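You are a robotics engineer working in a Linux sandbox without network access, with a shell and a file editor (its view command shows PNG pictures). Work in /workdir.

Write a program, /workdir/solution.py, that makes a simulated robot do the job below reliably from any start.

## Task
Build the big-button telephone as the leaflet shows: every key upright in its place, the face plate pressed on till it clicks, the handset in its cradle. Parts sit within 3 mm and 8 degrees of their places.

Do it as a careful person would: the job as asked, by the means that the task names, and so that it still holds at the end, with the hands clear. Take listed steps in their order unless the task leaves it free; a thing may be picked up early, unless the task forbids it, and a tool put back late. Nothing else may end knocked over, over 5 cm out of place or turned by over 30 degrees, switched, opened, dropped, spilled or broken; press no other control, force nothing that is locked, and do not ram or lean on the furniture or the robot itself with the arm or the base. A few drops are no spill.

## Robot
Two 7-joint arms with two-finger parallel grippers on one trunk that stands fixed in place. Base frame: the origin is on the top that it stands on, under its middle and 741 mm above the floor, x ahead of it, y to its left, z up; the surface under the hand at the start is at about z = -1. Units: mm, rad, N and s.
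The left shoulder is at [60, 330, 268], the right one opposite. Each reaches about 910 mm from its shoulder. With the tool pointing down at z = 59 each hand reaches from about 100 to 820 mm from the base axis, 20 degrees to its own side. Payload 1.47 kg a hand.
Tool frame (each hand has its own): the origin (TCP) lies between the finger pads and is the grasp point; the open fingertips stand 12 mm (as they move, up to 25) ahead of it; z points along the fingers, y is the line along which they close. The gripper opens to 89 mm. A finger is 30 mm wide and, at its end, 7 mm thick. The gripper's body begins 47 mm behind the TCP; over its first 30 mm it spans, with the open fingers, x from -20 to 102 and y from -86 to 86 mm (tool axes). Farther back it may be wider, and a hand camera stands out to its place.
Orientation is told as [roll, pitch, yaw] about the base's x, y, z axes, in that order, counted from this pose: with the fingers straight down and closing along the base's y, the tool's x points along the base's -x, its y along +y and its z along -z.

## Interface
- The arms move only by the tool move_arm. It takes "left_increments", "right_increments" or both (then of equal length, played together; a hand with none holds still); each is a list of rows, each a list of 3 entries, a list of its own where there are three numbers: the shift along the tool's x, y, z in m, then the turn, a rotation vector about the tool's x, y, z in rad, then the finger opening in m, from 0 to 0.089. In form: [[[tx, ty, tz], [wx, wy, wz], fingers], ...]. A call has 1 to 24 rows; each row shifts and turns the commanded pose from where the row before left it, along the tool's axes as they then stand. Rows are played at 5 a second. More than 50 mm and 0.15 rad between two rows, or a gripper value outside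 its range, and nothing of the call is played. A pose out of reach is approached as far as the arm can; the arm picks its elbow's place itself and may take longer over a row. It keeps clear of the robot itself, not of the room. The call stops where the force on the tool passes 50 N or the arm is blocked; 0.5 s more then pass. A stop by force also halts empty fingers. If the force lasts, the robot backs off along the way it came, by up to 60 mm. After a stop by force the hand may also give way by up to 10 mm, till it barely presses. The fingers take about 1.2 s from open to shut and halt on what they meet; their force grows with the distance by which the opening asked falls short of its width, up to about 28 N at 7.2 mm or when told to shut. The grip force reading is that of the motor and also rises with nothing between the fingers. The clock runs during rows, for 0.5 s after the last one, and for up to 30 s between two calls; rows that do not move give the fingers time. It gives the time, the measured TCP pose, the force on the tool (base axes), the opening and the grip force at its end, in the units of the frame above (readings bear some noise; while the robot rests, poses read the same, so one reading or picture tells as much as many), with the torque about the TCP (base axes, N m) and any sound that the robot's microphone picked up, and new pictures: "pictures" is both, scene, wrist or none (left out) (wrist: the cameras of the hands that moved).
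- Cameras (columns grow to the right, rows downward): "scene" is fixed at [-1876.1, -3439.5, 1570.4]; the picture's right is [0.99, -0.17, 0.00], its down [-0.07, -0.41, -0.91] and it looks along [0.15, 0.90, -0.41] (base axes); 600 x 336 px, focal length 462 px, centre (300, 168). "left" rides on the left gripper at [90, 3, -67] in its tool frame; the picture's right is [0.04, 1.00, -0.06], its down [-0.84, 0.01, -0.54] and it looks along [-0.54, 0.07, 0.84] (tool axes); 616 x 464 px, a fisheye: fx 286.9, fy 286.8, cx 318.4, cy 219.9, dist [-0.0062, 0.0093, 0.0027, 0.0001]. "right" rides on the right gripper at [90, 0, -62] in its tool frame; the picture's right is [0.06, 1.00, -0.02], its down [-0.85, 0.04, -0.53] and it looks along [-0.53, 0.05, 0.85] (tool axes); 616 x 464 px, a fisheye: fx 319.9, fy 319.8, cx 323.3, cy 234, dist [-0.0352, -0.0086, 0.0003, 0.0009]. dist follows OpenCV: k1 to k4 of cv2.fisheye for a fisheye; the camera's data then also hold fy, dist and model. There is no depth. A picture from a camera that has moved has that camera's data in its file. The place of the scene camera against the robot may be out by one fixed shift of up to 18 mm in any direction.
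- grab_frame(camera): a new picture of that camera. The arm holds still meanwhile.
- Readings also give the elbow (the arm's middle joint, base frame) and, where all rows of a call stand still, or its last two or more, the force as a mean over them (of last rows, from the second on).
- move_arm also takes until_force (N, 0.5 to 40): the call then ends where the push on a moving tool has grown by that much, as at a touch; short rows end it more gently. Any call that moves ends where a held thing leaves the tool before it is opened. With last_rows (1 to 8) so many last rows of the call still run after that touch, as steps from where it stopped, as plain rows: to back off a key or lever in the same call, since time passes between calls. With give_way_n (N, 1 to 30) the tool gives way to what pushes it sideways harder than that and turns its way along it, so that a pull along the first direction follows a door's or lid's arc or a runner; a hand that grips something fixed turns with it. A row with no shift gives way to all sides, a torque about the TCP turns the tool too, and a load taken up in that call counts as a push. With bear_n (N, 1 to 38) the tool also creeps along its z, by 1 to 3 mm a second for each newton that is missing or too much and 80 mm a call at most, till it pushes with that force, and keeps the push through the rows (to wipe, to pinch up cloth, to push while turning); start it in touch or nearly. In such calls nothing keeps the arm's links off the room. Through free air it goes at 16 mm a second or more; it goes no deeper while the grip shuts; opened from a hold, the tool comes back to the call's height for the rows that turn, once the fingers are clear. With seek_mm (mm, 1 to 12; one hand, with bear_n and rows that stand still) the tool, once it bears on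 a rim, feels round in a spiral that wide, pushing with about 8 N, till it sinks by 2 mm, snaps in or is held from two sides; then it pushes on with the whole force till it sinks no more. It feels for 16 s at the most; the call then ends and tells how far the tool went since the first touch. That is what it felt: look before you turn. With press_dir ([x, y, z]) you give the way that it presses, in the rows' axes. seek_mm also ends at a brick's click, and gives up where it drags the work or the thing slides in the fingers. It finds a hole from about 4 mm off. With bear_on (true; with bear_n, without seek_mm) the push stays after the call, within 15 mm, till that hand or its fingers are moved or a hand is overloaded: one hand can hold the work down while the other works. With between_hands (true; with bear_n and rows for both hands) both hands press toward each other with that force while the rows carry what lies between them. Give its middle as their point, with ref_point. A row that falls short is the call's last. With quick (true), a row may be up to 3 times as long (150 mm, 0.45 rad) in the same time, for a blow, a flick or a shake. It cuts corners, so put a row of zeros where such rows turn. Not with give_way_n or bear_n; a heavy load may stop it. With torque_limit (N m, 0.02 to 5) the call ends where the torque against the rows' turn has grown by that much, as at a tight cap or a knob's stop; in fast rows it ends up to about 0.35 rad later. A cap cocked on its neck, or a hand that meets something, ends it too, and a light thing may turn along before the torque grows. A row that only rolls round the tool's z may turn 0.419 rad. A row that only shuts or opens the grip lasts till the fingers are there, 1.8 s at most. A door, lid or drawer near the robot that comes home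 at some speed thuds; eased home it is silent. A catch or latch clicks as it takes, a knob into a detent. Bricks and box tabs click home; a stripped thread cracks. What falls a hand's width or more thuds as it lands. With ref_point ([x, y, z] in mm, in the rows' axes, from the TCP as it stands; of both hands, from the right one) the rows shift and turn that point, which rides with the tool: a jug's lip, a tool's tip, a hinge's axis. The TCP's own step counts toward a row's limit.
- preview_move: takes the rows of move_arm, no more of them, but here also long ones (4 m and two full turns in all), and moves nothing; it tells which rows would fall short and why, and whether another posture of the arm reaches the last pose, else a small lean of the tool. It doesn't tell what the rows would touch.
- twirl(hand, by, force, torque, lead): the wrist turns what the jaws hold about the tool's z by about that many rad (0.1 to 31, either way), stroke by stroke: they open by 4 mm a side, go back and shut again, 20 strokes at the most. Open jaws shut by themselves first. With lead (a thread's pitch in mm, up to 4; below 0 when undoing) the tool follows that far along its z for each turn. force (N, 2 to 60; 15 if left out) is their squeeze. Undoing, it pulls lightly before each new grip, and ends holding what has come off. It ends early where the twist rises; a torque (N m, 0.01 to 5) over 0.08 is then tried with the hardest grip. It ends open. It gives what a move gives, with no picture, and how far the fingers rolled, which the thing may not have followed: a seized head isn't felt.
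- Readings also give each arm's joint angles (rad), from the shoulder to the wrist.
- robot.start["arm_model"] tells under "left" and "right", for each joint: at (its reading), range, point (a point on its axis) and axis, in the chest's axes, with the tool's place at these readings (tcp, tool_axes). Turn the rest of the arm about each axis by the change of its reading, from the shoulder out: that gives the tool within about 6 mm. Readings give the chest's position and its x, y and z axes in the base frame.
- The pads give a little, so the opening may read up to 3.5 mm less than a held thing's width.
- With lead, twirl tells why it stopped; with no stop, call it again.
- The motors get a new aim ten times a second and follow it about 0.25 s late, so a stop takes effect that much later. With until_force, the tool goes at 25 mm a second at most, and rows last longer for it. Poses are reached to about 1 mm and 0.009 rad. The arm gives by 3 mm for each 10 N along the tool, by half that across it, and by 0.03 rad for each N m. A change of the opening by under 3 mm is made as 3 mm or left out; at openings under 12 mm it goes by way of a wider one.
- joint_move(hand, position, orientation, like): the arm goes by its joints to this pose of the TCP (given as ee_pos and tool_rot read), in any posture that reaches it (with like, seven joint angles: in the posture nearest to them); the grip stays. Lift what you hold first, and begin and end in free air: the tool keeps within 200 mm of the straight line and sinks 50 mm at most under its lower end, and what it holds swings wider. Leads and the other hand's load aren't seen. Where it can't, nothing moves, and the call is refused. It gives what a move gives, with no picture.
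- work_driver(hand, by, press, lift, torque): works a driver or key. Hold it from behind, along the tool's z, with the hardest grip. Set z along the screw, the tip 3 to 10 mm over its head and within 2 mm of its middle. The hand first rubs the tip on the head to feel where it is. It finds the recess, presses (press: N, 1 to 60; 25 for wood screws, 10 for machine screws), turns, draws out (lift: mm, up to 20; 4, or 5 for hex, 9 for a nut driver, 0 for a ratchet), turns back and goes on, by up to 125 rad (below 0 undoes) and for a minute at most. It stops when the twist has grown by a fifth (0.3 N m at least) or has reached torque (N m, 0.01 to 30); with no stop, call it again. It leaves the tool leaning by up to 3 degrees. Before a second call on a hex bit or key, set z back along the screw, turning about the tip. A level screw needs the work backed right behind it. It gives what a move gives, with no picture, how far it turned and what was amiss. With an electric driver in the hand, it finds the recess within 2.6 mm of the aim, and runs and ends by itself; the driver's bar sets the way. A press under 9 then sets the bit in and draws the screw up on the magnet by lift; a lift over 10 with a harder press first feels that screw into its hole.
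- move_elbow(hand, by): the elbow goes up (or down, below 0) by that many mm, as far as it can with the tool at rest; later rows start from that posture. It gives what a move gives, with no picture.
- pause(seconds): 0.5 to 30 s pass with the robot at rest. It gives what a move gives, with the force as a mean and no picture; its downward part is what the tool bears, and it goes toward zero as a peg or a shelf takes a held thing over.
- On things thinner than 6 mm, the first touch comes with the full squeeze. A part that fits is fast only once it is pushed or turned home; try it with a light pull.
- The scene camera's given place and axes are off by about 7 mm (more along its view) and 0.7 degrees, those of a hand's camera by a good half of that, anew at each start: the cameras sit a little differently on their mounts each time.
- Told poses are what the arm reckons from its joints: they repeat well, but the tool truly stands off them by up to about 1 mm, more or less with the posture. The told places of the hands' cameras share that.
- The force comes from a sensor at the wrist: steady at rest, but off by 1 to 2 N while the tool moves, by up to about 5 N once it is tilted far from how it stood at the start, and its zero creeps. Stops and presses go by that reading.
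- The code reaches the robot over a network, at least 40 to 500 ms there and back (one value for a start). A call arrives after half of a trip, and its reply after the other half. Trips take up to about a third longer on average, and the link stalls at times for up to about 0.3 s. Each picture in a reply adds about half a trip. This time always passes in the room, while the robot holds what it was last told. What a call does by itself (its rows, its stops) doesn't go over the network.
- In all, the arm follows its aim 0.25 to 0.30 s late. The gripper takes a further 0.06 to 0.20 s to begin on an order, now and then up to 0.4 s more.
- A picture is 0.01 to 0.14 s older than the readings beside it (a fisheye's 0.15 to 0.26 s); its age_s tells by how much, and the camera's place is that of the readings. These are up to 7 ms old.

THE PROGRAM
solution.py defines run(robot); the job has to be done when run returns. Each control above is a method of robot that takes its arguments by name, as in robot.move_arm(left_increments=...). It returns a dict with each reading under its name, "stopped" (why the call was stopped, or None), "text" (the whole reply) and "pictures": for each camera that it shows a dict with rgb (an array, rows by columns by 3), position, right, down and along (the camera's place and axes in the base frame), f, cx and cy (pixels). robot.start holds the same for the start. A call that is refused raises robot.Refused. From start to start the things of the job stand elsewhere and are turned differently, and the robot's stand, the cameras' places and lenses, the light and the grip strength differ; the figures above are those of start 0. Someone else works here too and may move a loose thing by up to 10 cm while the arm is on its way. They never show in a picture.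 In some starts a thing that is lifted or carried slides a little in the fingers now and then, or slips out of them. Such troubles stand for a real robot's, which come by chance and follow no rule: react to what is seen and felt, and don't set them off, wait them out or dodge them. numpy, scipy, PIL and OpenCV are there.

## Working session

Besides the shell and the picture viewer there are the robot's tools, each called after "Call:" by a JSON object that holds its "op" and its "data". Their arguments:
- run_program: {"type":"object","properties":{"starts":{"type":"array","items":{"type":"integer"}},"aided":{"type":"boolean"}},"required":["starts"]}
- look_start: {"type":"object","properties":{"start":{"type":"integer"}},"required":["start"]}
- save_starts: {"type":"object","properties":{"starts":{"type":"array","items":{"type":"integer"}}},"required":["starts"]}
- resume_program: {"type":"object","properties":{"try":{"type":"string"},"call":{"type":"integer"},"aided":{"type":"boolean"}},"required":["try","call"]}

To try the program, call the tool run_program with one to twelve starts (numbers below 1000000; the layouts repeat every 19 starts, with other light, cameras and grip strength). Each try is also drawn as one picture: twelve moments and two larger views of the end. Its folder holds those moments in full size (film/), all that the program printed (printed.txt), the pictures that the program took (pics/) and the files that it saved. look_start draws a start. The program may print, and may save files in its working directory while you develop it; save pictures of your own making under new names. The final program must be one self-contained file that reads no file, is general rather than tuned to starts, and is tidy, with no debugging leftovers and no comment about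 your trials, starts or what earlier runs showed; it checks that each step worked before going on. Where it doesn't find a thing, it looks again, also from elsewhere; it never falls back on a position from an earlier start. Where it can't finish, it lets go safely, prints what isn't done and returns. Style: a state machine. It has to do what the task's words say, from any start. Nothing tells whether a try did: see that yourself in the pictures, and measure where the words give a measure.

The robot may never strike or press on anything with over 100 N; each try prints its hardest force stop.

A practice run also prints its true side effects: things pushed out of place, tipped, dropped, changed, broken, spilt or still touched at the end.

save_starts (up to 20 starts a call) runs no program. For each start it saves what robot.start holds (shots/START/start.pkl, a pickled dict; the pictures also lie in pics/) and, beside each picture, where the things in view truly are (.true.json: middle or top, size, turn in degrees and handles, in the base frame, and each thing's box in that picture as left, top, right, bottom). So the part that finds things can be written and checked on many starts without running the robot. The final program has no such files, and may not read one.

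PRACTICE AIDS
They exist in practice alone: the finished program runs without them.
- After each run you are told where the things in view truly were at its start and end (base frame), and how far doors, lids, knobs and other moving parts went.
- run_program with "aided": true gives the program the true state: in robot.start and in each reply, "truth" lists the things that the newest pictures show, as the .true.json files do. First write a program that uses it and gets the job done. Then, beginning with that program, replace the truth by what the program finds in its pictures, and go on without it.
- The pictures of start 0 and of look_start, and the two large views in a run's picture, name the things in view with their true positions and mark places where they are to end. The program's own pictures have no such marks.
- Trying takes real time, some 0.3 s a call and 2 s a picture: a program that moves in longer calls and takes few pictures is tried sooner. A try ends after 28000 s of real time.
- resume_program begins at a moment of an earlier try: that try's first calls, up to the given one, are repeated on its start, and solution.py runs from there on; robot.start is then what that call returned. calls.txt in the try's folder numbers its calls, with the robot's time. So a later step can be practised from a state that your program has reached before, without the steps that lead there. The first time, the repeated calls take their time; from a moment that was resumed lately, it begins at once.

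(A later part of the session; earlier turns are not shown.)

```bash
cd /workdir && cat src/50_bench* src/60_pilot*
```

```text
# --------------------------------------------------------------------------- the work place

class Leaflet:
    """The leaflet on its easel behind the housing, which the hands have to keep clear of."""

    SIZE, SLOPE = (412.0, 297.0), turn((np.radians(59), 0.0, 0.0))
    EDGES = rectangle_edges(np.zeros(3), SIZE, ANY_CHANGE)
    LINES = np.vstack([rectangle_edges(np.array([0.0, -14.5, 0.0]), size, ANY_CHANGE)
                       for size in ((133.0, 257.0), (398.0, 85.5))])

    @classmethod
    def find(cls, view, housing):
        """Gives the room that it takes up; all of the room behind the housing if it does not show."""
        plane = housing.pose @ Pose((0.0, 290.0, 100.0), cls.SLOPE)
        (rough, scale), = find_outlines(view, np.vstack([cls.EDGES, cls.LINES]), plane, np.radians(np.arange(-6, 7)),
                                        3.0, 1, np.arange(0.9, 1.11, 0.025))
        rough = Pose(rough.p, plane.R)

        def arrange(unknowns):
            return rough.moved(unknowns[:3], unknowns[3] * UP), scale + unknowns[4], [view.camera]

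        edges = cls.EDGES[view.sees(rough(scale * cls.EDGES[:, :3]))]
        unknowns, (share,) = fit_edges([view], [edges], arrange, (8, 8, 8, 0.1, 0.02), (12, 8, 5, 3, 2))
        pose, scale, _ = arrange(unknowns)
        eye, foot = view.camera.p, pose((0.0, -scale * cls.SIZE[1] / 2, 0.0))
        stretch = (housing.floor - 6 - eye[2]) / (foot[2] - eye[2])
        pose, (x, y) = Pose(eye + stretch * (pose.p - eye), pose.R), stretch * scale * np.array(cls.SIZE) / 2 + 3
        trace("leaflet %.2f" % share, pose((0, -y + 3, 0)), "%.1f" % np.degrees(pose.yaw), round(2 * x - 6))  # DEV
        if share < 0.4:
            return Box((-900, -200, -200), (900, 160, 10), plane)
        return Box((-x, -y, -200), (x, y, 2), pose)


class Bench:
    """What is known of the housing, the parts and the things round them."""

    ROBOT_MAST = (Post((0, 0), 56, -30, 42), Box((-40, -40, 42), (40, 40, 86)), Box((-125, -27, 86), (74, 27, 108)),
                  Box((-150, -17, 108), (17, 17, 900)), Post((-88, 0), 36, 86, 125))

    def __init__(self, arms):
        self.fixtures = list(self.ROBOT_MAST)
        for arm in arms:
            self.fixtures += [Post(arm.shoulder, 55, 0, 330), Post(arm.shoulder, 65, 0, 20),
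                              Box((-76, -76, -30), (76, 76, 2), Pose(arm.shoulder).at_height(0))]
        self.housing = self.reader = None
        self.parts, self.keys = [], []

    def lay_out(self):
        """Makes the parts, in the leaflet's order, at the housing's scale."""
        scale = self.housing.scale
        self.reader = LegendReader(scale)
        self.keys = [Key(number, scale) for number in range(12)]
        self.parts = [Board("circuit board", scale), Speaker("speaker", scale), Display("display", scale), *self.keys,
                      Plate("face plate", scale), Handset("handset", scale)]

    def seat(self, part):
        return self.housing.spot(part.SEAT)

    def is_started(self, part):
        """Tells whether a part has begun to go into its seat."""
        pose = self.seat(part).inverse() @ part.pose
        turned = min(abs(wrap(pose.yaw - yaw)) for yaw in part.TURNS)
        return norm(pose.p[:2]) < 3 and pose.p[2] < part.ENTRY - 1.5 and turned < 0.3 and pose.tilt < 0.2

    def is_buried(self, part, pose):
        """Tells whether a pose would put the part into the housing's body, or under the table's top."""
        x, y, z = self.housing.pose.local(pose.p) / self.housing.scale
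        if abs(x) < Housing.SIZE[0] / 2 + 5 and abs(y) < Housing.SIZE[1] / 2 + 5:
            return z < -12 or (z < -5 and part.size.max() > 50 and norm(pose.p - self.seat(part).p) > 12)
        return z < -Housing.SIZE[2] - 18

    def shows_seated(self, view, part):
        """Tells whether a view shows the part within 3 mm and a few degrees of its place."""
        seat = self.seat(part)
        pose, share = part.fit(seat, [view], (0.7, 0.7, 0.7, 0.01, 0.01, 0.05), 3.0, blocks=self.seated_blocks())
        trace("check %.2f" % share, seat.inverse() @ pose, trace_error(part, seat))  # DEV
        if part in self.keys:
            certainty, number, legend = self.reader.read(view, seat.raised(part.size[2]))
            if certainty < 0.8 or number != part.number or abs(wrap(legend.yaw - seat.yaw)) > 0.2:
                return False
        return share > part.SHOWING and norm(pose.p - seat.p) < 3.0 and abs(wrap(pose.yaw - seat.yaw)) < 0.1

    def seated_blocks(self, but=None):
        return [block for part in self.parts if part.seated and part is not but for block in part.blocks(self.seat(part))]

    def low_obstacles(self, but):
        """The housing with its brackets and all parts but one."""
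        x, y, z = self.housing.scale * Housing.SIZE * (0.5, 0.5, 1)
        loose = [part for part in self.parts if part.pose and not part.seated and part is not but]
        return ([Box((-x, -y, -z), (x, y, 0), self.housing.pose), Box((-x - 9, -y - 9, -z), (x + 9, y + 9, 8 - z), self.housing.pose)]
                + self.seated_blocks(but) + [block for part in loose for block in part.blocks(part.pose)])

    def notice_keys(self, view, floor):
        """Notes where the loose keys lie that can be read in a view."""
        for certainty, number, pose in sorted(self.reader.search(view, floor), key=lambda reading: reading[0]):
            key = self.keys[number]
            if certainty > max(0.84, key.certainty - 0.04) and not key.seated:
                pose, share = key.fit(pose, [view], (4, 4, 4, 0.03, 0.03, 0.2), 2.5)
                if share > (0.7 if certainty < 0.9 else 0.55):
                    self.note(key, pose, certainty)

    def notice(self, view, parts, floor):
        """Searches a view for these parts, lying at about the height `floor`."""
        if any(part in self.keys for part in parts):
            self.notice_keys(view, floor)
        for part in parts:
            if part not in self.keys:
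                for pose, certainty in part.search(view, floor):
                    if certainty > part.CERTAIN and not self.is_buried(part, pose):
                        self.note(part, pose, certainty)
                        break

    def note(self, part, pose, certainty):
        for other in self.parts:
            if other is not part and other.pose and norm((other.pose.p - pose.p)[:2]) < 10:
                other.forget()
        trace("note", part.name, pose, "%.2f" % certainty) if not part.pose or norm(part.pose.p - pose.p) > 6 else None  # DEV
        part.pose, part.certainty = pose, certainty


# --------------------------------------------------------------------------- planning

CRUISE_HEIGHT = 52.0
HUBS = [(), ((290.0, 0.0),), ((330.0, 170.0),), ((330.0, -170.0),), ((200.0, 110.0),), ((200.0, -110.0),)]


@functools.lru_cache(maxsize=None)
def hand_points(opening):
    """Points all over the hand, in the tool's frame."""
    return np.vstack([block.surface(5.0) for block in finger_blocks(opening)]
                     + [block.surface(18.0) for block in hand_blocks(opening)])


def tool_axes(yaw, lean=0.0):
    """Fingers down, leaning about the line along which they close; above zero this lifts the camera."""
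    return spin(yaw) @ turn((0.0, lean, 0.0)) @ FINGERS_DOWN


class Grasp:
    """A way to hold a part: `held` is the part's pose in the tool's frame."""

    MOST_LEAN = 0.25

    def __init__(self, arm, part, held, width, opening):
        self.arm, self.part, self.held, self.width, self.opening = arm, part, held, width, opening

    def tool_for(self, pose):
        """Where the tool is when the part has this pose."""
        return pose @ self.held.inverse()

    @property
    def lean(self):
        return np.pi - self.held.tilt

    def close_on(self, pose):
        """The fingers, closing on a part that lay at this pose, have centred it and turned it square to them."""
        change = self.arm.pose.inverse() @ pose @ self.held.inverse()
        pads = (tip_length(self.width) - 4) * UP
        pitch = turn(turn_vector(change.R) * (0, 1, 0))
        self.held = Pose(change(pads) * (1, 0, 1), pitch) @ Pose(-pads) @ self.held

    def slides(self):
        """Poses that the part may have taken between the fingers, the likeliest first."""
        pads = Pose((tip_length(self.width) - 4) * UP)
        length = abs(self.held.R[0]) @ self.part.size
        shifts = [x for x in (0, 10, -10, 20, -20, 30, -30) if abs(x) < 5 + length / 3]
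        for pitch, z, x in itertools.product((0.0, 0.17, -0.17, 0.35, -0.35), (0, 8), shifts):
            yield pads @ Pose((x, 0, z), turn((0.0, pitch, 0.0))) @ pads.inverse() @ self.held

    def points(self):
        return np.vstack([hand_points(round(self.width))] + [block.surface(18.0) for block in self.part.blocks(self.held)])


class Planner:
    """Chooses ways and grasps that the arms can follow and that keep clear of what is on the bench."""

    LEANS = (0.0, 0.18, -0.18, 0.35, -0.35, 0.5, -0.5, 0.7)

    def __init__(self, bench):
        self.bench = bench

    def aloft(self, pose, points):
        """The pose, raised until the points pass over all that lies on the table."""
        floor = self.bench.housing.floor if self.bench.housing else 0.0
        return pose.raised(max(0.0, floor + CRUISE_HEIGHT - pose(points)[:, 2].min()))

    def is_free(self, arm, pose, points, margin=6.0):
        return arm.reach_margin(pose) > 0 and clearance(pose(points), self.bench.fixtures) > margin

    def sweep(self, arm, start, end, hubs):
        """Poses from start to end by way of the hubs, with the last joint turning evenly."""
        corners = np.array([start.p, *[(x, y, (start.p[2] + end.p[2]) / 2) for x, y in hubs], end.p])
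        lengths = np.r_[0, np.cumsum(norm(np.diff(corners, axis=0), axis=1) + 1e-6)]
        (lean, yaw), (last_lean, _) = lean_and_yaw(start.R @ FINGERS_DOWN), lean_and_yaw(end.R @ FINGERS_DOWN)
        twist = arm.twist_after(arm.twist_now(), end) - arm.twist_now()

        def pose_at(share):
            place = [np.interp(share * lengths[-1], lengths, values) for values in corners.T]
            leaning = turn(lean + share * (last_lean - lean))
            swing = wrap(arm.heading(Pose(place, leaning @ FINGERS_DOWN)) - arm.heading(start))
            return Pose(place, leaning @ tool_axes(yaw + swing + share * twist))

        shares = np.linspace(0, 1, 25)
        fine = [pose_at(share) for share in shares]
        rows = np.r_[0, np.cumsum([max(norm(b.p - a.p) / 40, norm(turn_vector(b.R @ a.R.T)) / 0.135, 1e-6)
                                   for a, b in zip(fine, fine[1:])])]
        return [pose_at(share) for share in np.interp(np.linspace(0, rows[-1], int(rows[-1]) + 2), rows, shares)]

    def route(self, arm, target, points):
        """The poses of a way to the target for a tool with these points, or None."""
        start, end = self.aloft(arm.aim, points), self.aloft(target, points)
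        margin = min(6.0, *(clearance(pose(points), self.bench.fixtures) - 1 for pose in (start, end)))
        previews = 0
        for extra, hubs in itertools.product((0.0, 70.0, 220.0), HUBS):
            way = [self.aloft(pose.raised(-extra), points).raised(extra) for pose in self.sweep(arm, start, end, hubs)]
            if all(self.is_free(arm, pose, points, margin) for pose in way[1:]):
                poses = arm.line(*way, target, step=45.0)
                if arm.can_follow(poses):
                    return poses
                previews += 1
                if previews == 3:
                    break
        return None

    def placings(self, grasp, twist):
        """The part's poses in its seat that the arm can give it, the one with the least turning first."""
        arm, found = grasp.arm, []
        for yaw in grasp.part.TURNS:
            tool = grasp.tool_for(self.bench.seat(grasp.part) @ Pose(R=spin(yaw)))
            if abs(arm.twist(tool)) < EASY_TWIST and self.is_free(arm, tool, hand_points(round(grasp.width))):
                found.append((abs(arm.twist(tool) - twist), yaw))
        return sorted(found)

    def grasps(self, part, arms, busy_arm):
        """The ways to take a part from where it lies, the best first."""
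        pose, found = part.pose, []
        ground = min(block.corners[:, 2].min() for block in part.blocks(pose))
        near = [block for block in self.bench.low_obstacles(part) if block.distance(pose.p) < 170]
        near.append(Box((-300, -300, -50), (300, 300, -1), Pose(pose.p).at_height(ground)))
        for (yaw, x, y, width), flip, lean in itertools.product(part.GRIPS, (0.0, np.pi), self.LEANS):
            width *= part.scale
            knuckle = part.scale * np.array([x, y, part.GRIP_LEVEL]) + 15 * (np.cos(lean) + abs(np.sin(lean))) * UP
            held = (Pose(knuckle, tool_axes(yaw + flip, lean)) @ Pose((0, 0, 15 - tip_length(width)))).inverse()
            tool = pose @ held.inverse()
            able = [arm for arm in arms if arm.reach_margin(tool) > 0 and abs(arm.twist(tool)) < EASY_TWIST]
            if not able:
                continue
            room, opening = max((min(clearance(tool(hand_points(round(width + gap))), near), 0.2 * gap), round(width + gap))
                                for gap in (16, 11, 7))
            points = np.vstack([tool.raised(height)(hand_points(opening)) for height in (0, 20, 40, 60)])
            if room < -3 or clearance(points, self.bench.fixtures) < 5:
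                continue
            far_out = max(0, abs(points[:, 1]).max() - 520, points[:, 0].max() - 700)
            cost = 2 * (3.2 - room) + 15 * (room < 0.5) + 12 * abs(lean) + far_out / 10
            cost += norm(np.subtract((x, y), part.GRIPS[0][1:3])) / 5
            for arm in able:
                grasp, twist = Grasp(arm, part, held, width, opening), arm.twist(tool)
                placings = self.placings(grasp, twist)
                turning = abs(twist - arm.twist_now()) + (placings[0][0] if placings else 20) + 4 * max(0, abs(twist) - 2.6)
                strain = max(0, 25 - arm.reach_margin(tool)) / 8
                found.append((cost + 0.4 * turning + strain + 1.5 * (arm is not busy_arm), grasp))
        return [grasp for _, grasp in sorted(found, key=lambda entry: entry[0])]

    def viewpoints(self, grasp):
        """Poses like that of a grasp, from which the camera looks down on the part."""
        part, arm = grasp.part, grasp.arm
        tool = grasp.tool_for(part.pose)
        offset = (tool @ arm.camera_in_tool).p - part.pose.p
        length = abs(grasp.held.R[0]) @ part.size
        for share in (max(0.0, 0.85 - length / 180), 0.3, 0.0):
            pose = tool.moved(np.r_[-share * offset[:2], 115 + part.size[2] + part.size.max() / 4 - offset[2]])
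            pose = self.aloft(pose, hand_points(grasp.opening))
            if self.is_free(arm, pose, hand_points(grasp.opening)):
                yield pose

    def resting_places(self, grasp):
        """Poses on free spots of the mat in which the held part could be put down, the handiest first."""
        arm, part, housing, found = grasp.arm, grasp.part, self.bench.housing, []
        obstacles, radius = self.bench.low_obstacles(part) + self.bench.fixtures, norm(part.size[:2]) / 2
        for x, y in itertools.product(np.arange(-330.0, 400.0, 25.0), np.arange(-105.0, 170.0, 25.0)):
            spot = housing.spot((x, y, -Housing.SIZE[2]))
            room = min(clearance(spot.p + 6 * UP, obstacles), 20 - housing.mat.distance(spot.p)) - radius
            if room < -0.4 * radius:
                continue
            for yaw in np.arange(8) * np.pi / 4:
                pose = spot @ Pose(R=spin(yaw))
                tool = grasp.tool_for(pose)
                if arm.reach_margin(tool) > 15 and abs(arm.twist(tool)) < 2.6 and norm((spot.p - arm.shoulder)[:2]) > 270:
                    cost = norm(tool.p - arm.aim.p) / 100 + abs(arm.twist(tool) - arm.twist_now()) - min(room, 30) / 6
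                    found.append((cost, pose))
        for _, pose in sorted(found, key=lambda entry: entry[0]):
            if clearance(grasp.tool_for(pose)(grasp.points()), obstacles) > 8:
                yield pose
```

```bash
cd /workdir && cat src/70_machine*
```

```text
# --------------------------------------------------------------------------- the state machine

class State(enum.Enum):
    SURVEY = "survey"
    CHOOSE = "choose"
    SEARCH = "search"
    INSPECT = "inspect"
    PICK = "pick"
    ALIGN = "align"
    INSERT = "insert"
    PRESS = "press"
    CHECK = "check"
    SET_ASIDE = "set_aside"
    WITHDRAW = "withdraw"
    DONE = "done"


class Builder:
    """Each state is a method that does one step and gives the state that follows."""

    MOST_SETBACKS = 10
    LOOKOUTS = [(270, -90), (430, -60), (430, -310), (260, -320), (120, -150), (120, 130), (430, 180), (270, 400),
                (430, 430), (20, -170), (20, 170), (200, -480)]

    def __init__(self, robot):
        self.robot = robot
        self.arms = [Arm(robot, "left"), Arm(robot, "right")]
        self.bench = Bench(self.arms)
        self.planner = Planner(self.bench)
        self.arm = self.arms[1]
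        self.part = self.grasp = self.close_up = self.target = self.last_seen = None
        self.holding = False
        self.setbacks = collections.Counter()
        self.visits = collections.Counter()

    def run(self, state=State.SURVEY):
        while state is not State.DONE:
            state = trace_state(self, state)  # DEV
            if state is State.DONE: break  # DEV
            try:
                state = getattr(self, state.value)()
            except (Setback, self.robot.Refused) as setback:
                state = self.recover(state, setback)

    def recover(self, state, setback):
        print(f"{self.part.name if self.part else 'housing'}, {state.value}: {setback}")
        self.setbacks[self.part] += 1
        self.holding = self.holding and self.arm.width > self.grasp.width - 4
        if state is State.WITHDRAW:
            return State.DONE
        if self.setbacks[self.part] > self.MOST_SETBACKS + self.holding:
            return State.WITHDRAW
        if self.holding:
            return State.ALIGN if state is State.INSERT and self.setbacks[self.part] % 2 else State.SET_ASIDE
        return State.SURVEY if self.part is None else State.INSPECT

    # ----- moves that the states share

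    def travel(self, *targets, **options):
        """Takes the working hand to the first of the targets that there is a way to."""
        points = self.grasp.points() if self.holding else hand_points(round(max(self.arm.opening, options.get("opening", 0))))
        for target in targets:
            poses = self.planner.route(self.arm, target, points)
            if poses:
                self.follow(poses, **options)
                return True
        return False

    def follow(self, poses, **options):
        """Plays poses that lie in free air."""
        stopped = self.arm.play(poses, **options)
        if self.holding:
            self.last_seen = self.arm.pose(self.grasp.held.p)
        if stopped:
            raise Setback(stopped)
        self.arm.trust_readings()

    def park(self):
        arm = self.arm
        if not self.travel(*(Pose((x, 460 * arm.outward, 330), tool_axes(0.8 * arm.outward)) for x in (330, 380))):
            raise Setback("no way to park the hand")
        arm.raise_elbow()

    def use(self, arm):
        if arm is not self.arm:
            self.park()
            self.arm = arm

    def look_from(self, eye, *attitudes):
        """A view with the camera at `eye`, in the first (yaw, lean) that the working arm can take up, or None."""
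        poses = [Pose(eye, tool_axes(*attitude)) @ Pose(-self.arm.camera_in_tool.p) for attitude in attitudes]
        poses = [pose for pose in poses if self.planner.is_free(self.arm, pose, hand_points(WIDE_OPEN), 12.0)]
        return self.arm.look() if self.travel(*poses[:3], opening=WIDE_OPEN, picture=True) else None

    def look_down_at(self, spot, height):
        """A view from above a spot, with either hand, or None."""
        for arm in sorted(self.arms, key=lambda arm: -arm.outward * spot[1] - 150 * (arm is self.arm)):
            self.use(arm)
            heading = np.arctan2(spot[1] - arm.shoulder[1], spot[0] - arm.shoulder[0])
            attitudes = [(heading + arm.outward * aside, lean) for lean in (0.35, 0.55) for aside in (0.5, 1.1, 1.8, 2.8, -0.8)]
            view = self.look_from((spot[0], spot[1], self.bench.housing.floor + height), *attitudes)
            if view:
                return view
        return None

    def refit_housing(self, view, part_pose):
        """The housing has some play in its brackets. Tells False if a view that should show it does not."""
        housing, blocks = self.bench.housing, self.bench.seated_blocks() + self.part.blocks(part_pose)
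        if np.sum(housing.edges_in(view, blocks)[:, 2] >= 0) < 40:
            trace("refit hidden")  # DEV
            return True
        before = housing.pose
        share = housing.refit([view], (2, 2, 0.5, 0.02, 1e-5), (8, 4, 2, 2), blocks=blocks, least_share=0.5)
        trace("refit %.2f" % share, housing.pose, housing.pose.p - before.p, len(housing.edges_in(view, blocks)))  # DEV
        housing.pose = housing.pose.at_height(before.p[2])
        return share >= 0.5

    def feel_deck(self):
        """Touches the housing's deck, and makes the heights that the camera tells agree with those of the fingertips."""
        arm, housing = self.arm, self.bench.housing
        spot = housing.spot(Housing.BARE_SPOT).raised(tip_length(0.0))
        poses = [spot @ Pose(R=tool_axes(yaw)) for yaw in (np.pi / 2, -np.pi / 2)]
        poses.sort(key=lambda pose: abs(arm.twist(pose)))
        if not self.travel(*(pose.raised(14) for pose in poses), opening=0.0, settle=3):
            raise Setback("no way to the housing's deck")
        arm.go(arm.aim.raised(-24), step=3.0, until_force=3.0)
        arm.play([], settle=2, bear_n=5.0)
        error = (arm.pose.p[2] - spot.p[2]) * UP
        trace("deck felt", error[2])  # DEV
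        self.follow(arm.line(arm.aim.raised(15)))
        if norm(error) > 4:
            raise Setback("the deck is not felt where it was seen")
        housing.pose = housing.pose.moved(error)
        arm.mount_error = arm.mount_error.moved(error @ (arm.pose @ arm.camera_in_tool).R)

    # ----- states

    def survey(self):
        """Finds the housing and the leaflet, learns how each camera sits, and notes the parts in view."""
        bench, overviews, scales = self.bench, [], []
        for arm in self.arms:
            self.use(arm)
            side, shift = arm.outward, 40 * spin(2.4 * self.setbacks[None])[0] * min(self.setbacks[None], 2)
            view = self.look_from(np.array([290.0, 40 + 150 * side, 400.0]) + shift, (0.2 * side, 0.25))
            housing = view and Housing.find(view)
            if not housing:
                raise Setback("the housing does not show")
            bench.housing, views = housing, [view]
            for yaw, lean, back, height in ((0.0, 0.5, 0, 150), (1.4 * side, -0.2, 110, 130), (2.8 * side, 0.15, 60, 140)):
                views.append(self.look_from(housing.pose.p + spin(yaw) @ (-back, 0, height), (yaw, lean), (yaw + 0.3 * side, lean)))
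            share = housing.refit(list(filter(None, views)), (10, 10, 10, 0.05, 0.05), (30, 20, 12, 8, 4, 2, 2), (4, 0.01), least_share=0.55)
            trace("CAL %.2f" % share, housing.pose, "%.4f" % housing.scale, arm.mount_error.p, turn_vector(arm.mount_error.R) * 100)  # DEV
            if share < 0.55 or not all(views):
                raise Setback("the views of the housing do not agree")
            self.feel_deck()
            overviews.append(view)
            scales.append(housing.scale)
        view = self.look_from(housing.pose((0, 10, 320)), (housing.pose.yaw + np.pi / 2, -0.45), (housing.pose.yaw + 1.3, -0.45))
        if not view:
            raise Setback("no view of the leaflet")
        bench.fixtures.append(Leaflet.find(view, housing))
        housing.scale = np.mean(scales)
        bench.lay_out()
        for view in overviews[::-1]:
            bench.notice(view, [part for part in bench.parts if not part.pose and part not in bench.keys], housing.floor)
        return State.CHOOSE

    def choose(self):
        for arm in self.arms:
            arm.clicked = False
        self.part = next((part for part in self.bench.parts if not part.seated), None)
        self.last_seen = None
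        return State.INSPECT if self.part else State.WITHDRAW

    def search(self):
        """Looks for the part where it was last seen, then from the lookouts all over the table."""
        bench, part = self.bench, self.part
        spots = sorted(self.LOOKOUTS, key=lambda spot: self.visits[spot])
        if self.last_seen is not None:
            spots = [tuple(self.last_seen[:2])] + sorted(spots, key=lambda spot: norm(self.last_seen[:2] - spot))
        for spot in spots:
            view = self.look_down_at(spot + 30 * spin(2.4 * self.visits[spot])[0, :2], 225)
            self.visits[spot] += 1
            if view:
                bench.notice(view, [other for other in bench.parts if not other.pose and not other.seated], bench.housing.floor)
                if part.pose:
                    return State.INSPECT
        self.setbacks[part] += 3
        raise Setback("not found")

    def inspect(self):
        """Looks at the part from close by, with the hand turned as it will take it."""
        part, bench = self.part, self.bench
        if not part.pose:
            return State.SEARCH
        self.last_seen = part.pose.p
        for grasp in self.planner.grasps(part, self.arms, self.arm)[:8]:
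            self.use(grasp.arm)
            if self.travel(*self.planner.viewpoints(grasp), opening=grasp.opening, picture=True):
                break
        else:
            part.forget()
            raise Setback("out of reach")
        self.close_up, expected = self.arm.look(), part.pose
        part.forget()
        bench.notice_keys(self.close_up, expected.p[2] if part in bench.keys else bench.housing.floor)
        if part not in bench.keys:
            pose, share = part.fit(expected, [self.close_up], (6, 6, 4, 0.08, 0.08, 0.1), 7.0)
            trace("inspect %.2f" % share, pose)  # DEV
            if share > 0.7:
                bench.note(part, pose, share)
        if not part.pose:
            raise Setback("not where it was")
        if part.PRESS and bench.is_started(part):
            return State.PRESS
        return State.PICK if norm(part.pose.p - expected.p) < 30 else State.INSPECT

    def pick(self):
        """Measures the part once more from just above it, and takes it."""
        part, arm = self.part, self.arm
        for grasp in self.planner.grasps(part, [arm], arm)[:6]:
            tool = grasp.tool_for(part.pose)
            above = tool.raised(part.size[2] - part.GRIP_LEVEL + 14)
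            way = self.planner.route(arm, above, hand_points(grasp.opening))
            if way and arm.can_follow(way + [tool]):
                break
        else:
            raise Setback("no way to take it")
        self.follow(way, opening=grasp.opening, picture=True)
        pose, share = part.measure([self.close_up, arm.look()])
        trace("pick %.2f" % share, pose, "lean %.2f open %d" % (grasp.lean, grasp.opening), trace_error(part, pose))  # DEV
        if share < 0.55:
            raise Setback("it has moved")
        part.pose, self.grasp, tool = pose, grasp, grasp.tool_for(pose)
        self.follow(arm.line(tool.at_height(max(arm.aim.p[2], tool.p[2] + 12))))
        if arm.go(tool, step=8.0, until_force=5.0):
            if arm.pose.p[2] - tool.p[2] > part.size[2] - part.GRIP_LEVEL - 3.5:
                raise Setback("the fingers met something")
            arm.go(arm.aim.raised(1.5))
        arm.grip(0.0)
        if abs(arm.width - grasp.width + 0.5) > 3.0:
            arm.grip(grasp.opening)
            raise Setback("the fingers did not close on it as they should")
        grasp.close_on(pose)
        self.holding = True
        self.follow(arm.line(arm.aim.raised(14), step=7.0))
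        return State.ALIGN if grasp.lean < grasp.MOST_LEAN else State.SET_ASIDE

    def measure_hold(self, view):
        """Sees how the part sits between the fingers now; it may have slid or swung there."""
        grasp, best = self.grasp, (None, 0.0)
        for held in grasp.slides():
            pose, share = self.part.fit(view.tool @ held, [view], (0.6, 0.3, 2, 0.01, 0.05, 0.01), 6.0, view.tool.R)
            if share > best[1] + 0.05:
                best = view.tool.inverse() @ pose, share
            if share > 0.8:
                break
        held, share = best
        trace("hold %.2f" % share, "d", held.p - grasp.held.p, "deg", np.degrees(turn_vector(held.R @ grasp.held.R.T)), trace_error(self.part, view.tool @ held)) if held else None  # DEV
        if share < 0.55:
            raise Setback("it does not sit in the fingers as it did")
        grasp.held = held

    def align(self):
        """Carries the part over its seat and measures it against the housing there."""
        part, arm, grasp = self.part, self.arm, self.grasp
        for _, yaw in self.planner.placings(grasp, arm.twist_now()):
            above = self.bench.housing.spot(part.SEAT * (1, 1, 0) + part.HOVER) @ Pose(R=spin(yaw))
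            if self.travel(grasp.tool_for(above), picture=True):
                break
        else:
            raise Setback("held so, it cannot be brought to its seat")
        view = arm.look()
        self.measure_hold(view)
        if grasp.lean > grasp.MOST_LEAN:
            return State.SET_ASIDE
        self.refit_housing(view, view.tool @ grasp.held)
        self.target = grasp.tool_for(self.bench.seat(part) @ Pose(R=spin(yaw)))
        return State.INSERT

    def insert(self):
        """Lowers the part into its seat as far as the fingers have room, and lets go."""
        part, arm, grasp, target = self.part, self.arm, self.grasp, self.target
        entry, fingers = part.scale * part.ENTRY, hand_points(round(grasp.width))
        neighbours = self.bench.seated_blocks() if part in self.bench.keys else []
        rest = next(height for height in np.arange(part.RELEASE, 30, 0.25) if clearance(target.raised(height)(fingers), neighbours) > 0)
        if entry - rest < 1.2:
            raise Setback("held too deep to go in beside its neighbours")

        def height():
            return arm.pose.p[2] - target.p[2]

        self.follow(arm.line(target.at_height(arm.aim.p[2]), target.raised(entry + 4), step=12.0), settle=1)
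        for _ in range(2):
            if arm.correction(target):
                self.follow([arm.correction(target)], settle=1)
        trace("over", (arm.pose @ grasp.held).p - (target @ grasp.held).p, np.degrees(turn_vector(arm.pose.R @ target.R.T)), "entry %.1f rest %.1f" % (entry, rest))  # DEV
        bottom = target.p[2] + (rest or -4.0)
        arm.go(arm.aim.at_height(bottom), step=3.0, until_force=5.0)
        trace("height %.1f" % height(), arm.force)  # DEV
        if height() > max(rest + 1.0, 2.5):
            arm.bear(6.0)
            trace("height after push %.1f" % height(), arm.force, arm.pose.p - target.p)  # DEV
            if height() > entry - 2.0:
                arm.seek()
                trace("height after seek %.1f" % height(), arm.force, arm.pose.p - target.p)  # DEV
            arm.ease()
            if height() > max(entry - 2.0, rest + 1.0):
                arm.go(arm.aim.raised(12), step=6.0)
                raise Setback("it does not go in")
        self.let_go()
        return State.PRESS if part.PRESS else State.CHECK

    def let_go(self):
        arm = self.arm
        arm.play([], opening=self.grasp.width + 3, settle=4, give_way_n=1.5)
        self.holding, self.part.pose = False, arm.pose @ self.grasp.held
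        self.follow(arm.line(arm.aim.raised(self.part.size[2] - self.part.GRIP_LEVEL + 5), step=8.0))

    def press(self):
        """Pushes the part home with the fingertips, giving way sideways so that it stays straight."""
        part, arm = self.part, self.arm
        spot, opening = part.PRESS
        top = self.bench.seat(part) @ Pose(part.scale * np.array(spot) + tip_length(opening) * UP)
        homes = [top @ Pose(R=tool_axes(grip[0] + flip)) for grip in part.GRIPS for flip in (0.0, np.pi)]
        home = min(homes, key=lambda pose: abs(arm.twist(pose) - arm.twist_now()))
        above = home.raised(part.scale * part.ENTRY + 4)
        if norm(arm.aim.p[:2] - home.p[:2]) < 8 and norm(turn_vector(arm.aim.R @ home.R.T)) < 0.3:
            self.follow(arm.line(above), opening=opening, settle=3)
        elif not self.travel(above, opening=opening, settle=3):
            raise Setback("no way to press it")
        arm.go(home.raised(-6), step=4.0, until_force=3.0)
        heights = [arm.pose.p[2] - home.p[2]]
        for force in (10.0, 18.0, 26.0, 33.0, 38.0):
            if heights[-1] < -4:
                break
            arm.bear(force)
            heights.append(arm.pose.p[2] - home.p[2])
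            at_rest = heights[-1] < 1.2 and heights[-2] - heights[-1] < 0.6
            if heights[-1] > part.ENTRY - 1.5 or (arm.clicked if part.CLICKS else at_rest):
                break
        trace("press", np.round(heights, 1), arm.force, arm.clicked)  # DEV
        arm.ease()
        self.follow(arm.line(arm.aim.raised(15)))
        if abs(heights[-1]) > 1.8:
            raise Setback("it is not home")
        return State.CHECK

    def check(self):
        """Sees whether the part sits in its place, with a second look from elsewhere if in doubt."""
        part, bench = self.part, self.bench
        self.follow(self.arm.line(self.arm.aim.at_height(bench.housing.pose.p[2] + 75)), opening=60.0, picture=True)
        for look in (self.arm.look, lambda: self.look_down_at(bench.seat(part).p, 180)):
            view = look()
            if view and self.refit_housing(view, bench.seat(part)) and bench.shows_seated(view, part):
                part.seated = True
                return State.CHOOSE
        raise Setback("it is not seen in its place")

    def set_aside(self):
        """Puts the part down on a free spot of the mat, to take it anew."""
        arm, grasp = self.arm, self.grasp
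        for pose in itertools.islice(self.planner.resting_places(grasp), 6):
            if self.travel(grasp.tool_for(pose.raised(22))):
                arm.go(grasp.tool_for(pose.raised(-12)), step=4.0, until_force=3.0)
                self.let_go()
                return State.INSPECT
        raise Setback("no free spot to put it down")

    def withdraw(self):
        for part in self.bench.parts:
            if not part.seated:
                print(f"Not done: the {part.name} is not in its place.")
        self.park()
        return State.DONE


def run(robot):
    Builder(robot).run()
```

```bash
cd /workdir && cat src/30_vision* src/40_housing*
```

```text
# --------------------------------------------------------------------------- pictures

class View:
    """One picture of a hand's fisheye camera, with the place that it was taken from."""

    def __init__(self, arm):
        picture = arm.reply["pictures"][arm.side]
        self.arm, self.tool, self.opening = arm, arm.pose, arm.width
        self.rgb = cv2.GaussianBlur(np.asarray(picture["rgb"], np.float32), (0, 0), 0.6)
        self.focal = np.array([picture["f"], picture.get("fy", picture["f"])])
        self.centre = np.array([picture["cx"], picture["cy"]])
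        self.distortion = np.array(picture["dist"])
        axes = np.column_stack([picture["right"], picture["down"], picture["along"]])
        self.told = Pose(picture["position"], Rotation.from_matrix(axes).as_matrix())

    @property
    def camera(self):
        return self.told @ self.arm.mount_error

    def project(self, points, camera=None):
        local = (camera or self.camera).local(points)
        aside = norm(local[..., :2], axis=-1) + 1e-9
        angle = np.arctan2(aside, local[..., 2])
        bent = angle * np.polyval(np.r_[self.distortion[::-1], 1.0], np.minimum(angle, 1.3) ** 2)
        return self.centre + self.focal * local[..., :2] * (bent / aside)[..., None]

    def sees(self, points, blocks=()):
        """Tells for each point whether it is in the picture and hidden by neither the hand nor the blocks."""
        pixels, eye = self.project(points), self.camera.p
        seen = ((pixels > 3) & (pixels < np.array(self.rgb.shape[1::-1]) - 4)).all(-1)
        seen &= norm(pixels - self.centre, axis=-1) < 0.48 * self.rgb.shape[1]
        rays = self.tool.local(points) - self.tool.local(eye)
        near_hand = seen & (rays[..., 0] < -0.55 * rays[..., 2])
        hand = [block.placed(self.tool) for block in finger_blocks(self.opening) + hand_blocks(self.opening)[:-2]]
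        seen[near_hand] = ~np.any([block.hides(eye, points[near_hand], 1.0) for block in hand], axis=0)
        for block in blocks:
            seen &= ~block.hides(eye, points)
        return seen

    def sample(self, pixels):
        pixels = pixels.astype(np.float32)
        return cv2.remap(self.rgb, pixels[..., 0], pixels[..., 1], cv2.INTER_CUBIC, borderMode=cv2.BORDER_REPLICATE)

    def colours(self, points):
        points = np.asarray(points, float)
        return self.sample(self.project(points.reshape(-1, *points.shape[-2:]))).reshape(points.shape)

    def grid_on(self, plane, spacing):
        """Points in a frame's xy plane, as far round the camera as it sees them steeply enough."""
        x, y, height = plane.local(self.camera.p)
        return plane_grid(plane @ Pose((x, y, 0)), 1.15 * height, 1.15 * height, spacing)

    def pixels_per_mm(self, point):
        return self.focal[0] / norm(point - self.camera.p)


def plane_grid(pose, half_x, half_y, spacing):
    """Points in the xy plane of a frame; rows run along its y, columns along its x."""
    x, y = np.meshgrid(*(spacing * np.arange(-round(half / spacing), round(half / spacing) + 1)
                         for half in (half_x, half_y)))
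    return pose(np.stack([x, y, np.zeros_like(x)], -1))


# An edge model has a row for each sample: its point, its tangent, a direction across the
# edge, and the change of colour that is expected in that direction (zero for any change).
LIGHTER = np.ones(3) / 3
DARKER = -LIGHTER
LESS_GREEN = np.array([0.3, -0.8, 0.5])
MORE_BLUE = np.array([-0.2, -0.2, 0.9])
LESS_BLUE = np.array([0.0, 0.5, -0.8])
ANY_CHANGE = np.zeros(3)


def straight_edge(start, end, across, change, spacing, margin=2.5):
    start, end = np.array(start, float), np.array(end, float)
    length = norm(end - start)
    tangent = (end - start) / length
    along = np.linspace(margin, length - margin, max(3, round(length / spacing)))
    return np.hstack([start + along[:, None] * tangent, np.tile(np.r_[tangent, across, change], (len(along), 1))])


def rectangle_edges(centre, size, change, spacing=5.0):
    """A level rectangle; the change of colour is counted outward."""
    half, sides = np.array([size[0] / 2, size[1] / 2, 0]), []
    for quarter in range(4):
        outward, along, _ = spin(quarter * np.pi / 2).T
        middle = centre + outward * half
        sides.append(straight_edge(middle - along * half, middle + along * half, outward, change, spacing))
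    return np.vstack(sides)


def circle_edges(centre, radius, change, count=32):
    angles = np.arange(count) * 2 * np.pi / count
    outward = np.column_stack([np.cos(angles), np.sin(angles), np.zeros(count)])
    return np.hstack([centre + radius * outward, np.cross(UP, outward), outward, np.tile(change, (count, 1))])


def outline_edges(corners, rounding, eye, change, spacing):
    """The outline, seen from `eye`, of a convex body that reaches `rounding` beyond its corners."""
    rays = corners - eye
    forward = rays.mean(0)
    flat = rays @ np.linalg.svd(forward[None])[2][1:].T * norm(forward) / (rays @ forward)[:, None]
    hull, edges = corners[cv2.convexHull(flat.astype(np.float32), returnPoints=False).ravel()], []
    for start, end in zip(hull, np.roll(hull, 1, axis=0)):
        outward = np.cross(end - start, start - eye)
        outward *= -np.sign(outward @ forward) / norm(outward)
        edges.append(straight_edge(start + rounding * outward, end + rounding * outward, outward, change, spacing, 1.5))
    return np.vstack(edges)


def placed_edges(edges, pose, scale=1.0):
    return np.hstack([pose(scale * edges[:, :3]), edges[:, 3:6] @ pose.R.T, edges[:, 6:9] @ pose.R.T, edges[:, 9:]])


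class EdgeMatch:
    """For each sample of an edge model, the likeliest edge within `radius` pixels in a view."""

    def __init__(self, view, camera, edges, radius):
        pixels = view.project(edges[:, :3], camera)
        tangent = view.project(edges[:, :3] + 0.1 * edges[:, 3:6], camera) - pixels
        across = view.project(edges[:, :3] + 0.1 * edges[:, 6:9], camera) - pixels
        tangent /= norm(tangent, axis=1, keepdims=True) + 1e-12
        self.normal = tangent[:, ::-1] * (-1, 1)
        self.normal *= np.where((self.normal * across).sum(1, keepdims=True) < 0, -1, 1)

        offsets = np.arange(-radius - 1, radius + 1.1, 0.5)
        spots = pixels[:, None] + offsets[:, None] * self.normal[:, None]
        profile = sum(view.sample(spots + k * tangent[:, None]) for k in (-1.2, 0, 1.2)) / 3
        slope = profile[:, 2:] - profile[:, :-2]
        strength = np.where(edges[:, 9:].any(1, keepdims=True), (slope * edges[:, None, 9:]).sum(2),
                            norm(slope, axis=2) / np.sqrt(3) - 0.7)
        before, here, after, offsets = strength[:, :-2], strength[:, 1:-1], strength[:, 2:], offsets[2:-2]
        peaks = (here > 1.5) & (here >= before) & (here >= after)
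        best = np.arange(len(edges)), np.argmax(peaks * here * np.exp(-(offsets / radius) ** 2), 1)
        bend = np.minimum(before[best] - 2 * here[best] + after[best], -1e-6)
        offset = offsets[best[1]] + np.clip(0.25 * (before[best] - after[best]) / bend, -0.5, 0.5)
        self.view, self.found, self.pixels = view, peaks[best], pixels + offset[:, None] * self.normal

    def errors(self, camera, points):
        return ((self.view.project(points, camera) - self.pixels) * self.normal).sum(1)[self.found]


def fit_edges(views, models, arrange, leeway, radii):
    """Finds the unknowns that lay an edge model for each view onto the edges in its picture.

    `arrange(unknowns)` gives the model's pose and scale and each view's camera. `leeway` tells how
    far each unknown may be from zero. Gives the unknowns and each view's share of samples that fit.
    """
    leeway = np.asarray(leeway, float)
    unknowns = np.zeros(len(leeway))

    def errors(values):
        pose, scale, cameras = arrange(values * leeway)
        return [match.errors(camera, pose(scale * model[:, :3]))
                for match, camera, model in zip(matches, cameras, models)]

    for radius in radii:
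        pose, scale, cameras = arrange(unknowns * leeway)
        matches = [EdgeMatch(view, camera, placed_edges(model, pose, scale), radius)
                   for view, camera, model in zip(views, cameras, models)]
        error = np.concatenate(errors(unknowns))
        slopes = np.column_stack([(np.concatenate(errors(unknowns + 1e-3 * unit)) - error) / 1e-3
                                  for unit in np.eye(len(leeway))])
        step = np.zeros(len(leeway))
        for tolerance in np.maximum(radius / np.arange(1.0, 6.0), 0.7):
            weights = 1 / (1 + ((error + slopes @ step) / tolerance) ** 2) ** 2
            step = -np.linalg.solve(slopes.T * weights @ slopes + np.eye(len(leeway)),
                                    slopes.T @ (weights * error) + unknowns)
        unknowns += step
    shares = [np.sum(abs(error) < max(0.9, 0.4 * view.pixels_per_mm(pose.p))) / len(model)
              for view, error, model in zip(views, errors(unknowns), models)]
    return unknowns * leeway, shares


def peaks_of(scores, count, apart):
    """The cells with the highest scores that lie so many cells apart."""
    scores, cells = scores.astype(np.float32), []
    for _ in range(count):
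        row, column = np.unravel_index(scores.argmax(), scores.shape)
        cells.append((row, column))
        cv2.circle(scores, (int(column), int(row)), round(apart), -1.0, -1)
    return cells


def find_outlines(view, edges, plane, yaws, spacing, count, scales=(1.0,)):
    """Searches a view for a flat edge model that lies in a frame's xy plane. Gives the likeliest (pose, scale)."""
    grid = view.grid_on(plane, spacing)
    picture = cv2.GaussianBlur(np.log(np.maximum(view.colours(grid), 0) + 25), (0, 0), 0.7)
    dx, dy = cv2.Sobel(picture, -1, 1, 0, scale=1 / 8), cv2.Sobel(picture, -1, 0, 1, scale=1 / 8)
    weight = view.sees(grid) / ((dx * dx + dy * dy).sum(2) + 0.003)
    fields = [cv2.GaussianBlur((field.sum(2) * weight).astype(np.float32), (0, 0), 0.7)
              for field in (dx * dx - dy * dy, 2 * dx * dy)]

    trials = list(itertools.product(yaws, scales))
    best, best_trial = np.full(grid.shape[:2], -1.0, np.float32), np.zeros(grid.shape[:2], int)
    for index, (yaw, scale) in enumerate(trials):
        model = placed_edges(edges, Pose(R=spin(yaw)), scale / spacing)
        cells = model[:, :2].round().astype(int)
        half, angles, score = abs(cells).max(), 2 * np.arctan2(model[:, 7], model[:, 6]), 0
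        for field, values in zip(fields, (np.cos(angles), np.sin(angles))):
            kernel = np.zeros((2 * half + 1, 2 * half + 1), np.float32)
            np.add.at(kernel, (cells[:, 1] + half, cells[:, 0] + half), values / len(model))
            score = score + cv2.filter2D(field, -1, kernel, borderType=cv2.BORDER_CONSTANT)
        best_trial[score > best] = index
        best = np.maximum(best, score)

    found = [(grid[cell], *trials[best_trial[cell]]) for cell in peaks_of(best, count, 12 / spacing)]
    return [(Pose(point, plane.R @ spin(yaw)), scale) for point, yaw, scale in found]


# --------------------------------------------------------------------------- the housing

class Housing:
    """The telephone's base. Its frame lies in the middle of its deck; sizes are for scale 1."""

    SIZE = np.array([202.0, 188.0, 21.0])
    KEYPAD, KEY_PITCH = np.array([33.7, -33.5, 0.0]), np.array([32.0, 25.0])
    BOARD_POCKET, SPEAKER_RING = np.array([33.7, 54.9, 0.0]), np.array([-67.2, 0.1, 0.0])
    BARE_SPOT = (-29.0, -10.0, 0.0)
    EDGES = np.vstack([
        rectangle_edges(KEYPAD, KEY_PITCH * (3, 4), LIGHTER),
        rectangle_edges(BOARD_POCKET, (107.4, 53.6), LIGHTER),
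        rectangle_edges(SPEAKER_RING + (0, 64.4, 0), (47.9, 48.9), LIGHTER, 4.0),
        rectangle_edges(SPEAKER_RING - (0, 64.4, 0), (47.9, 48.9), LIGHTER, 4.0),
        circle_edges(SPEAKER_RING + 3.8 * UP, 17.6, LIGHTER, 20),
        circle_edges(SPEAKER_RING + 3.8 * UP, 20.15, DARKER, 20),
        rectangle_edges(-1.5 * UP, (200.6, 187.4), DARKER, 10.0)])

    def __init__(self, pose, scale):
        self.pose, self.scale = pose, scale

    @classmethod
    def find(cls, view):
        """Searches an overview picture for the housing. Gives None if it does not show."""
        found = []
        for pose, scale in find_outlines(view, cls.EDGES, Pose().raised(cls.SIZE[2] + 4),
                                         np.radians(np.arange(0, 360, 3.0)), 4.0, 3, (0.94, 0.98, 1.02, 1.06)):
            housing = cls(pose, scale)
            found.append((housing.refit([view], (10, 10, 0.01, 0.1, 0.05), (10, 6, 4, 2)), housing))
        share, housing = max(found, key=lambda entry: entry[0])
        trace("housing", [round(entry[0], 2) for entry in found], housing.pose, housing.scale)  # DEV
        return housing if share > 0.5 else None

    def edges_in(self, view, blocks):
        return self.EDGES[view.sees(self.pose(self.scale * self.EDGES[:, :3]), blocks)]

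    def refit(self, views, leeway, radii, mount_leeway=(0.0, 0.0), blocks=(), least_share=0.0):
        """Fits the place, turn and size of the housing, and the error of the camera's mount, to the views."""
        arm = views[0].arm
        models = [self.edges_in(view, blocks) for view in views]
        if min(map(len, models)) < 50:
            return 0.0

        def arrange(unknowns):
            mount_error = arm.mount_error @ Pose(unknowns[5:8], turn(unknowns[8:]))
            return (self.pose.moved(unknowns[:3], unknowns[3] * UP), self.scale + unknowns[4],
                    [view.told @ mount_error for view in views])

        unknowns, shares = fit_edges(views, models, arrange, np.r_[leeway, np.repeat(mount_leeway, 3)], radii)
        if min(shares) >= least_share:
            self.pose, self.scale, cameras = arrange(unknowns)
            arm.mount_error = views[0].told.inverse() @ cameras[0]
        return min(shares)

    @property
    def floor(self):
        """The height of the mat that the housing stands on."""
        return self.pose.p[2] - self.scale * self.SIZE[2]

    @property
    def mat(self):
        """The room over and under the mat, whose brackets hold the housing."""
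        return Box(self.scale * np.array([-389, -134, -900]), self.scale * np.array([456, 193, 900]), self.pose)

    def spot(self, point):
        """The frame, with the housing's axes, at a point of its drawing."""
        return self.pose @ Pose(self.scale * np.asarray(point))
```

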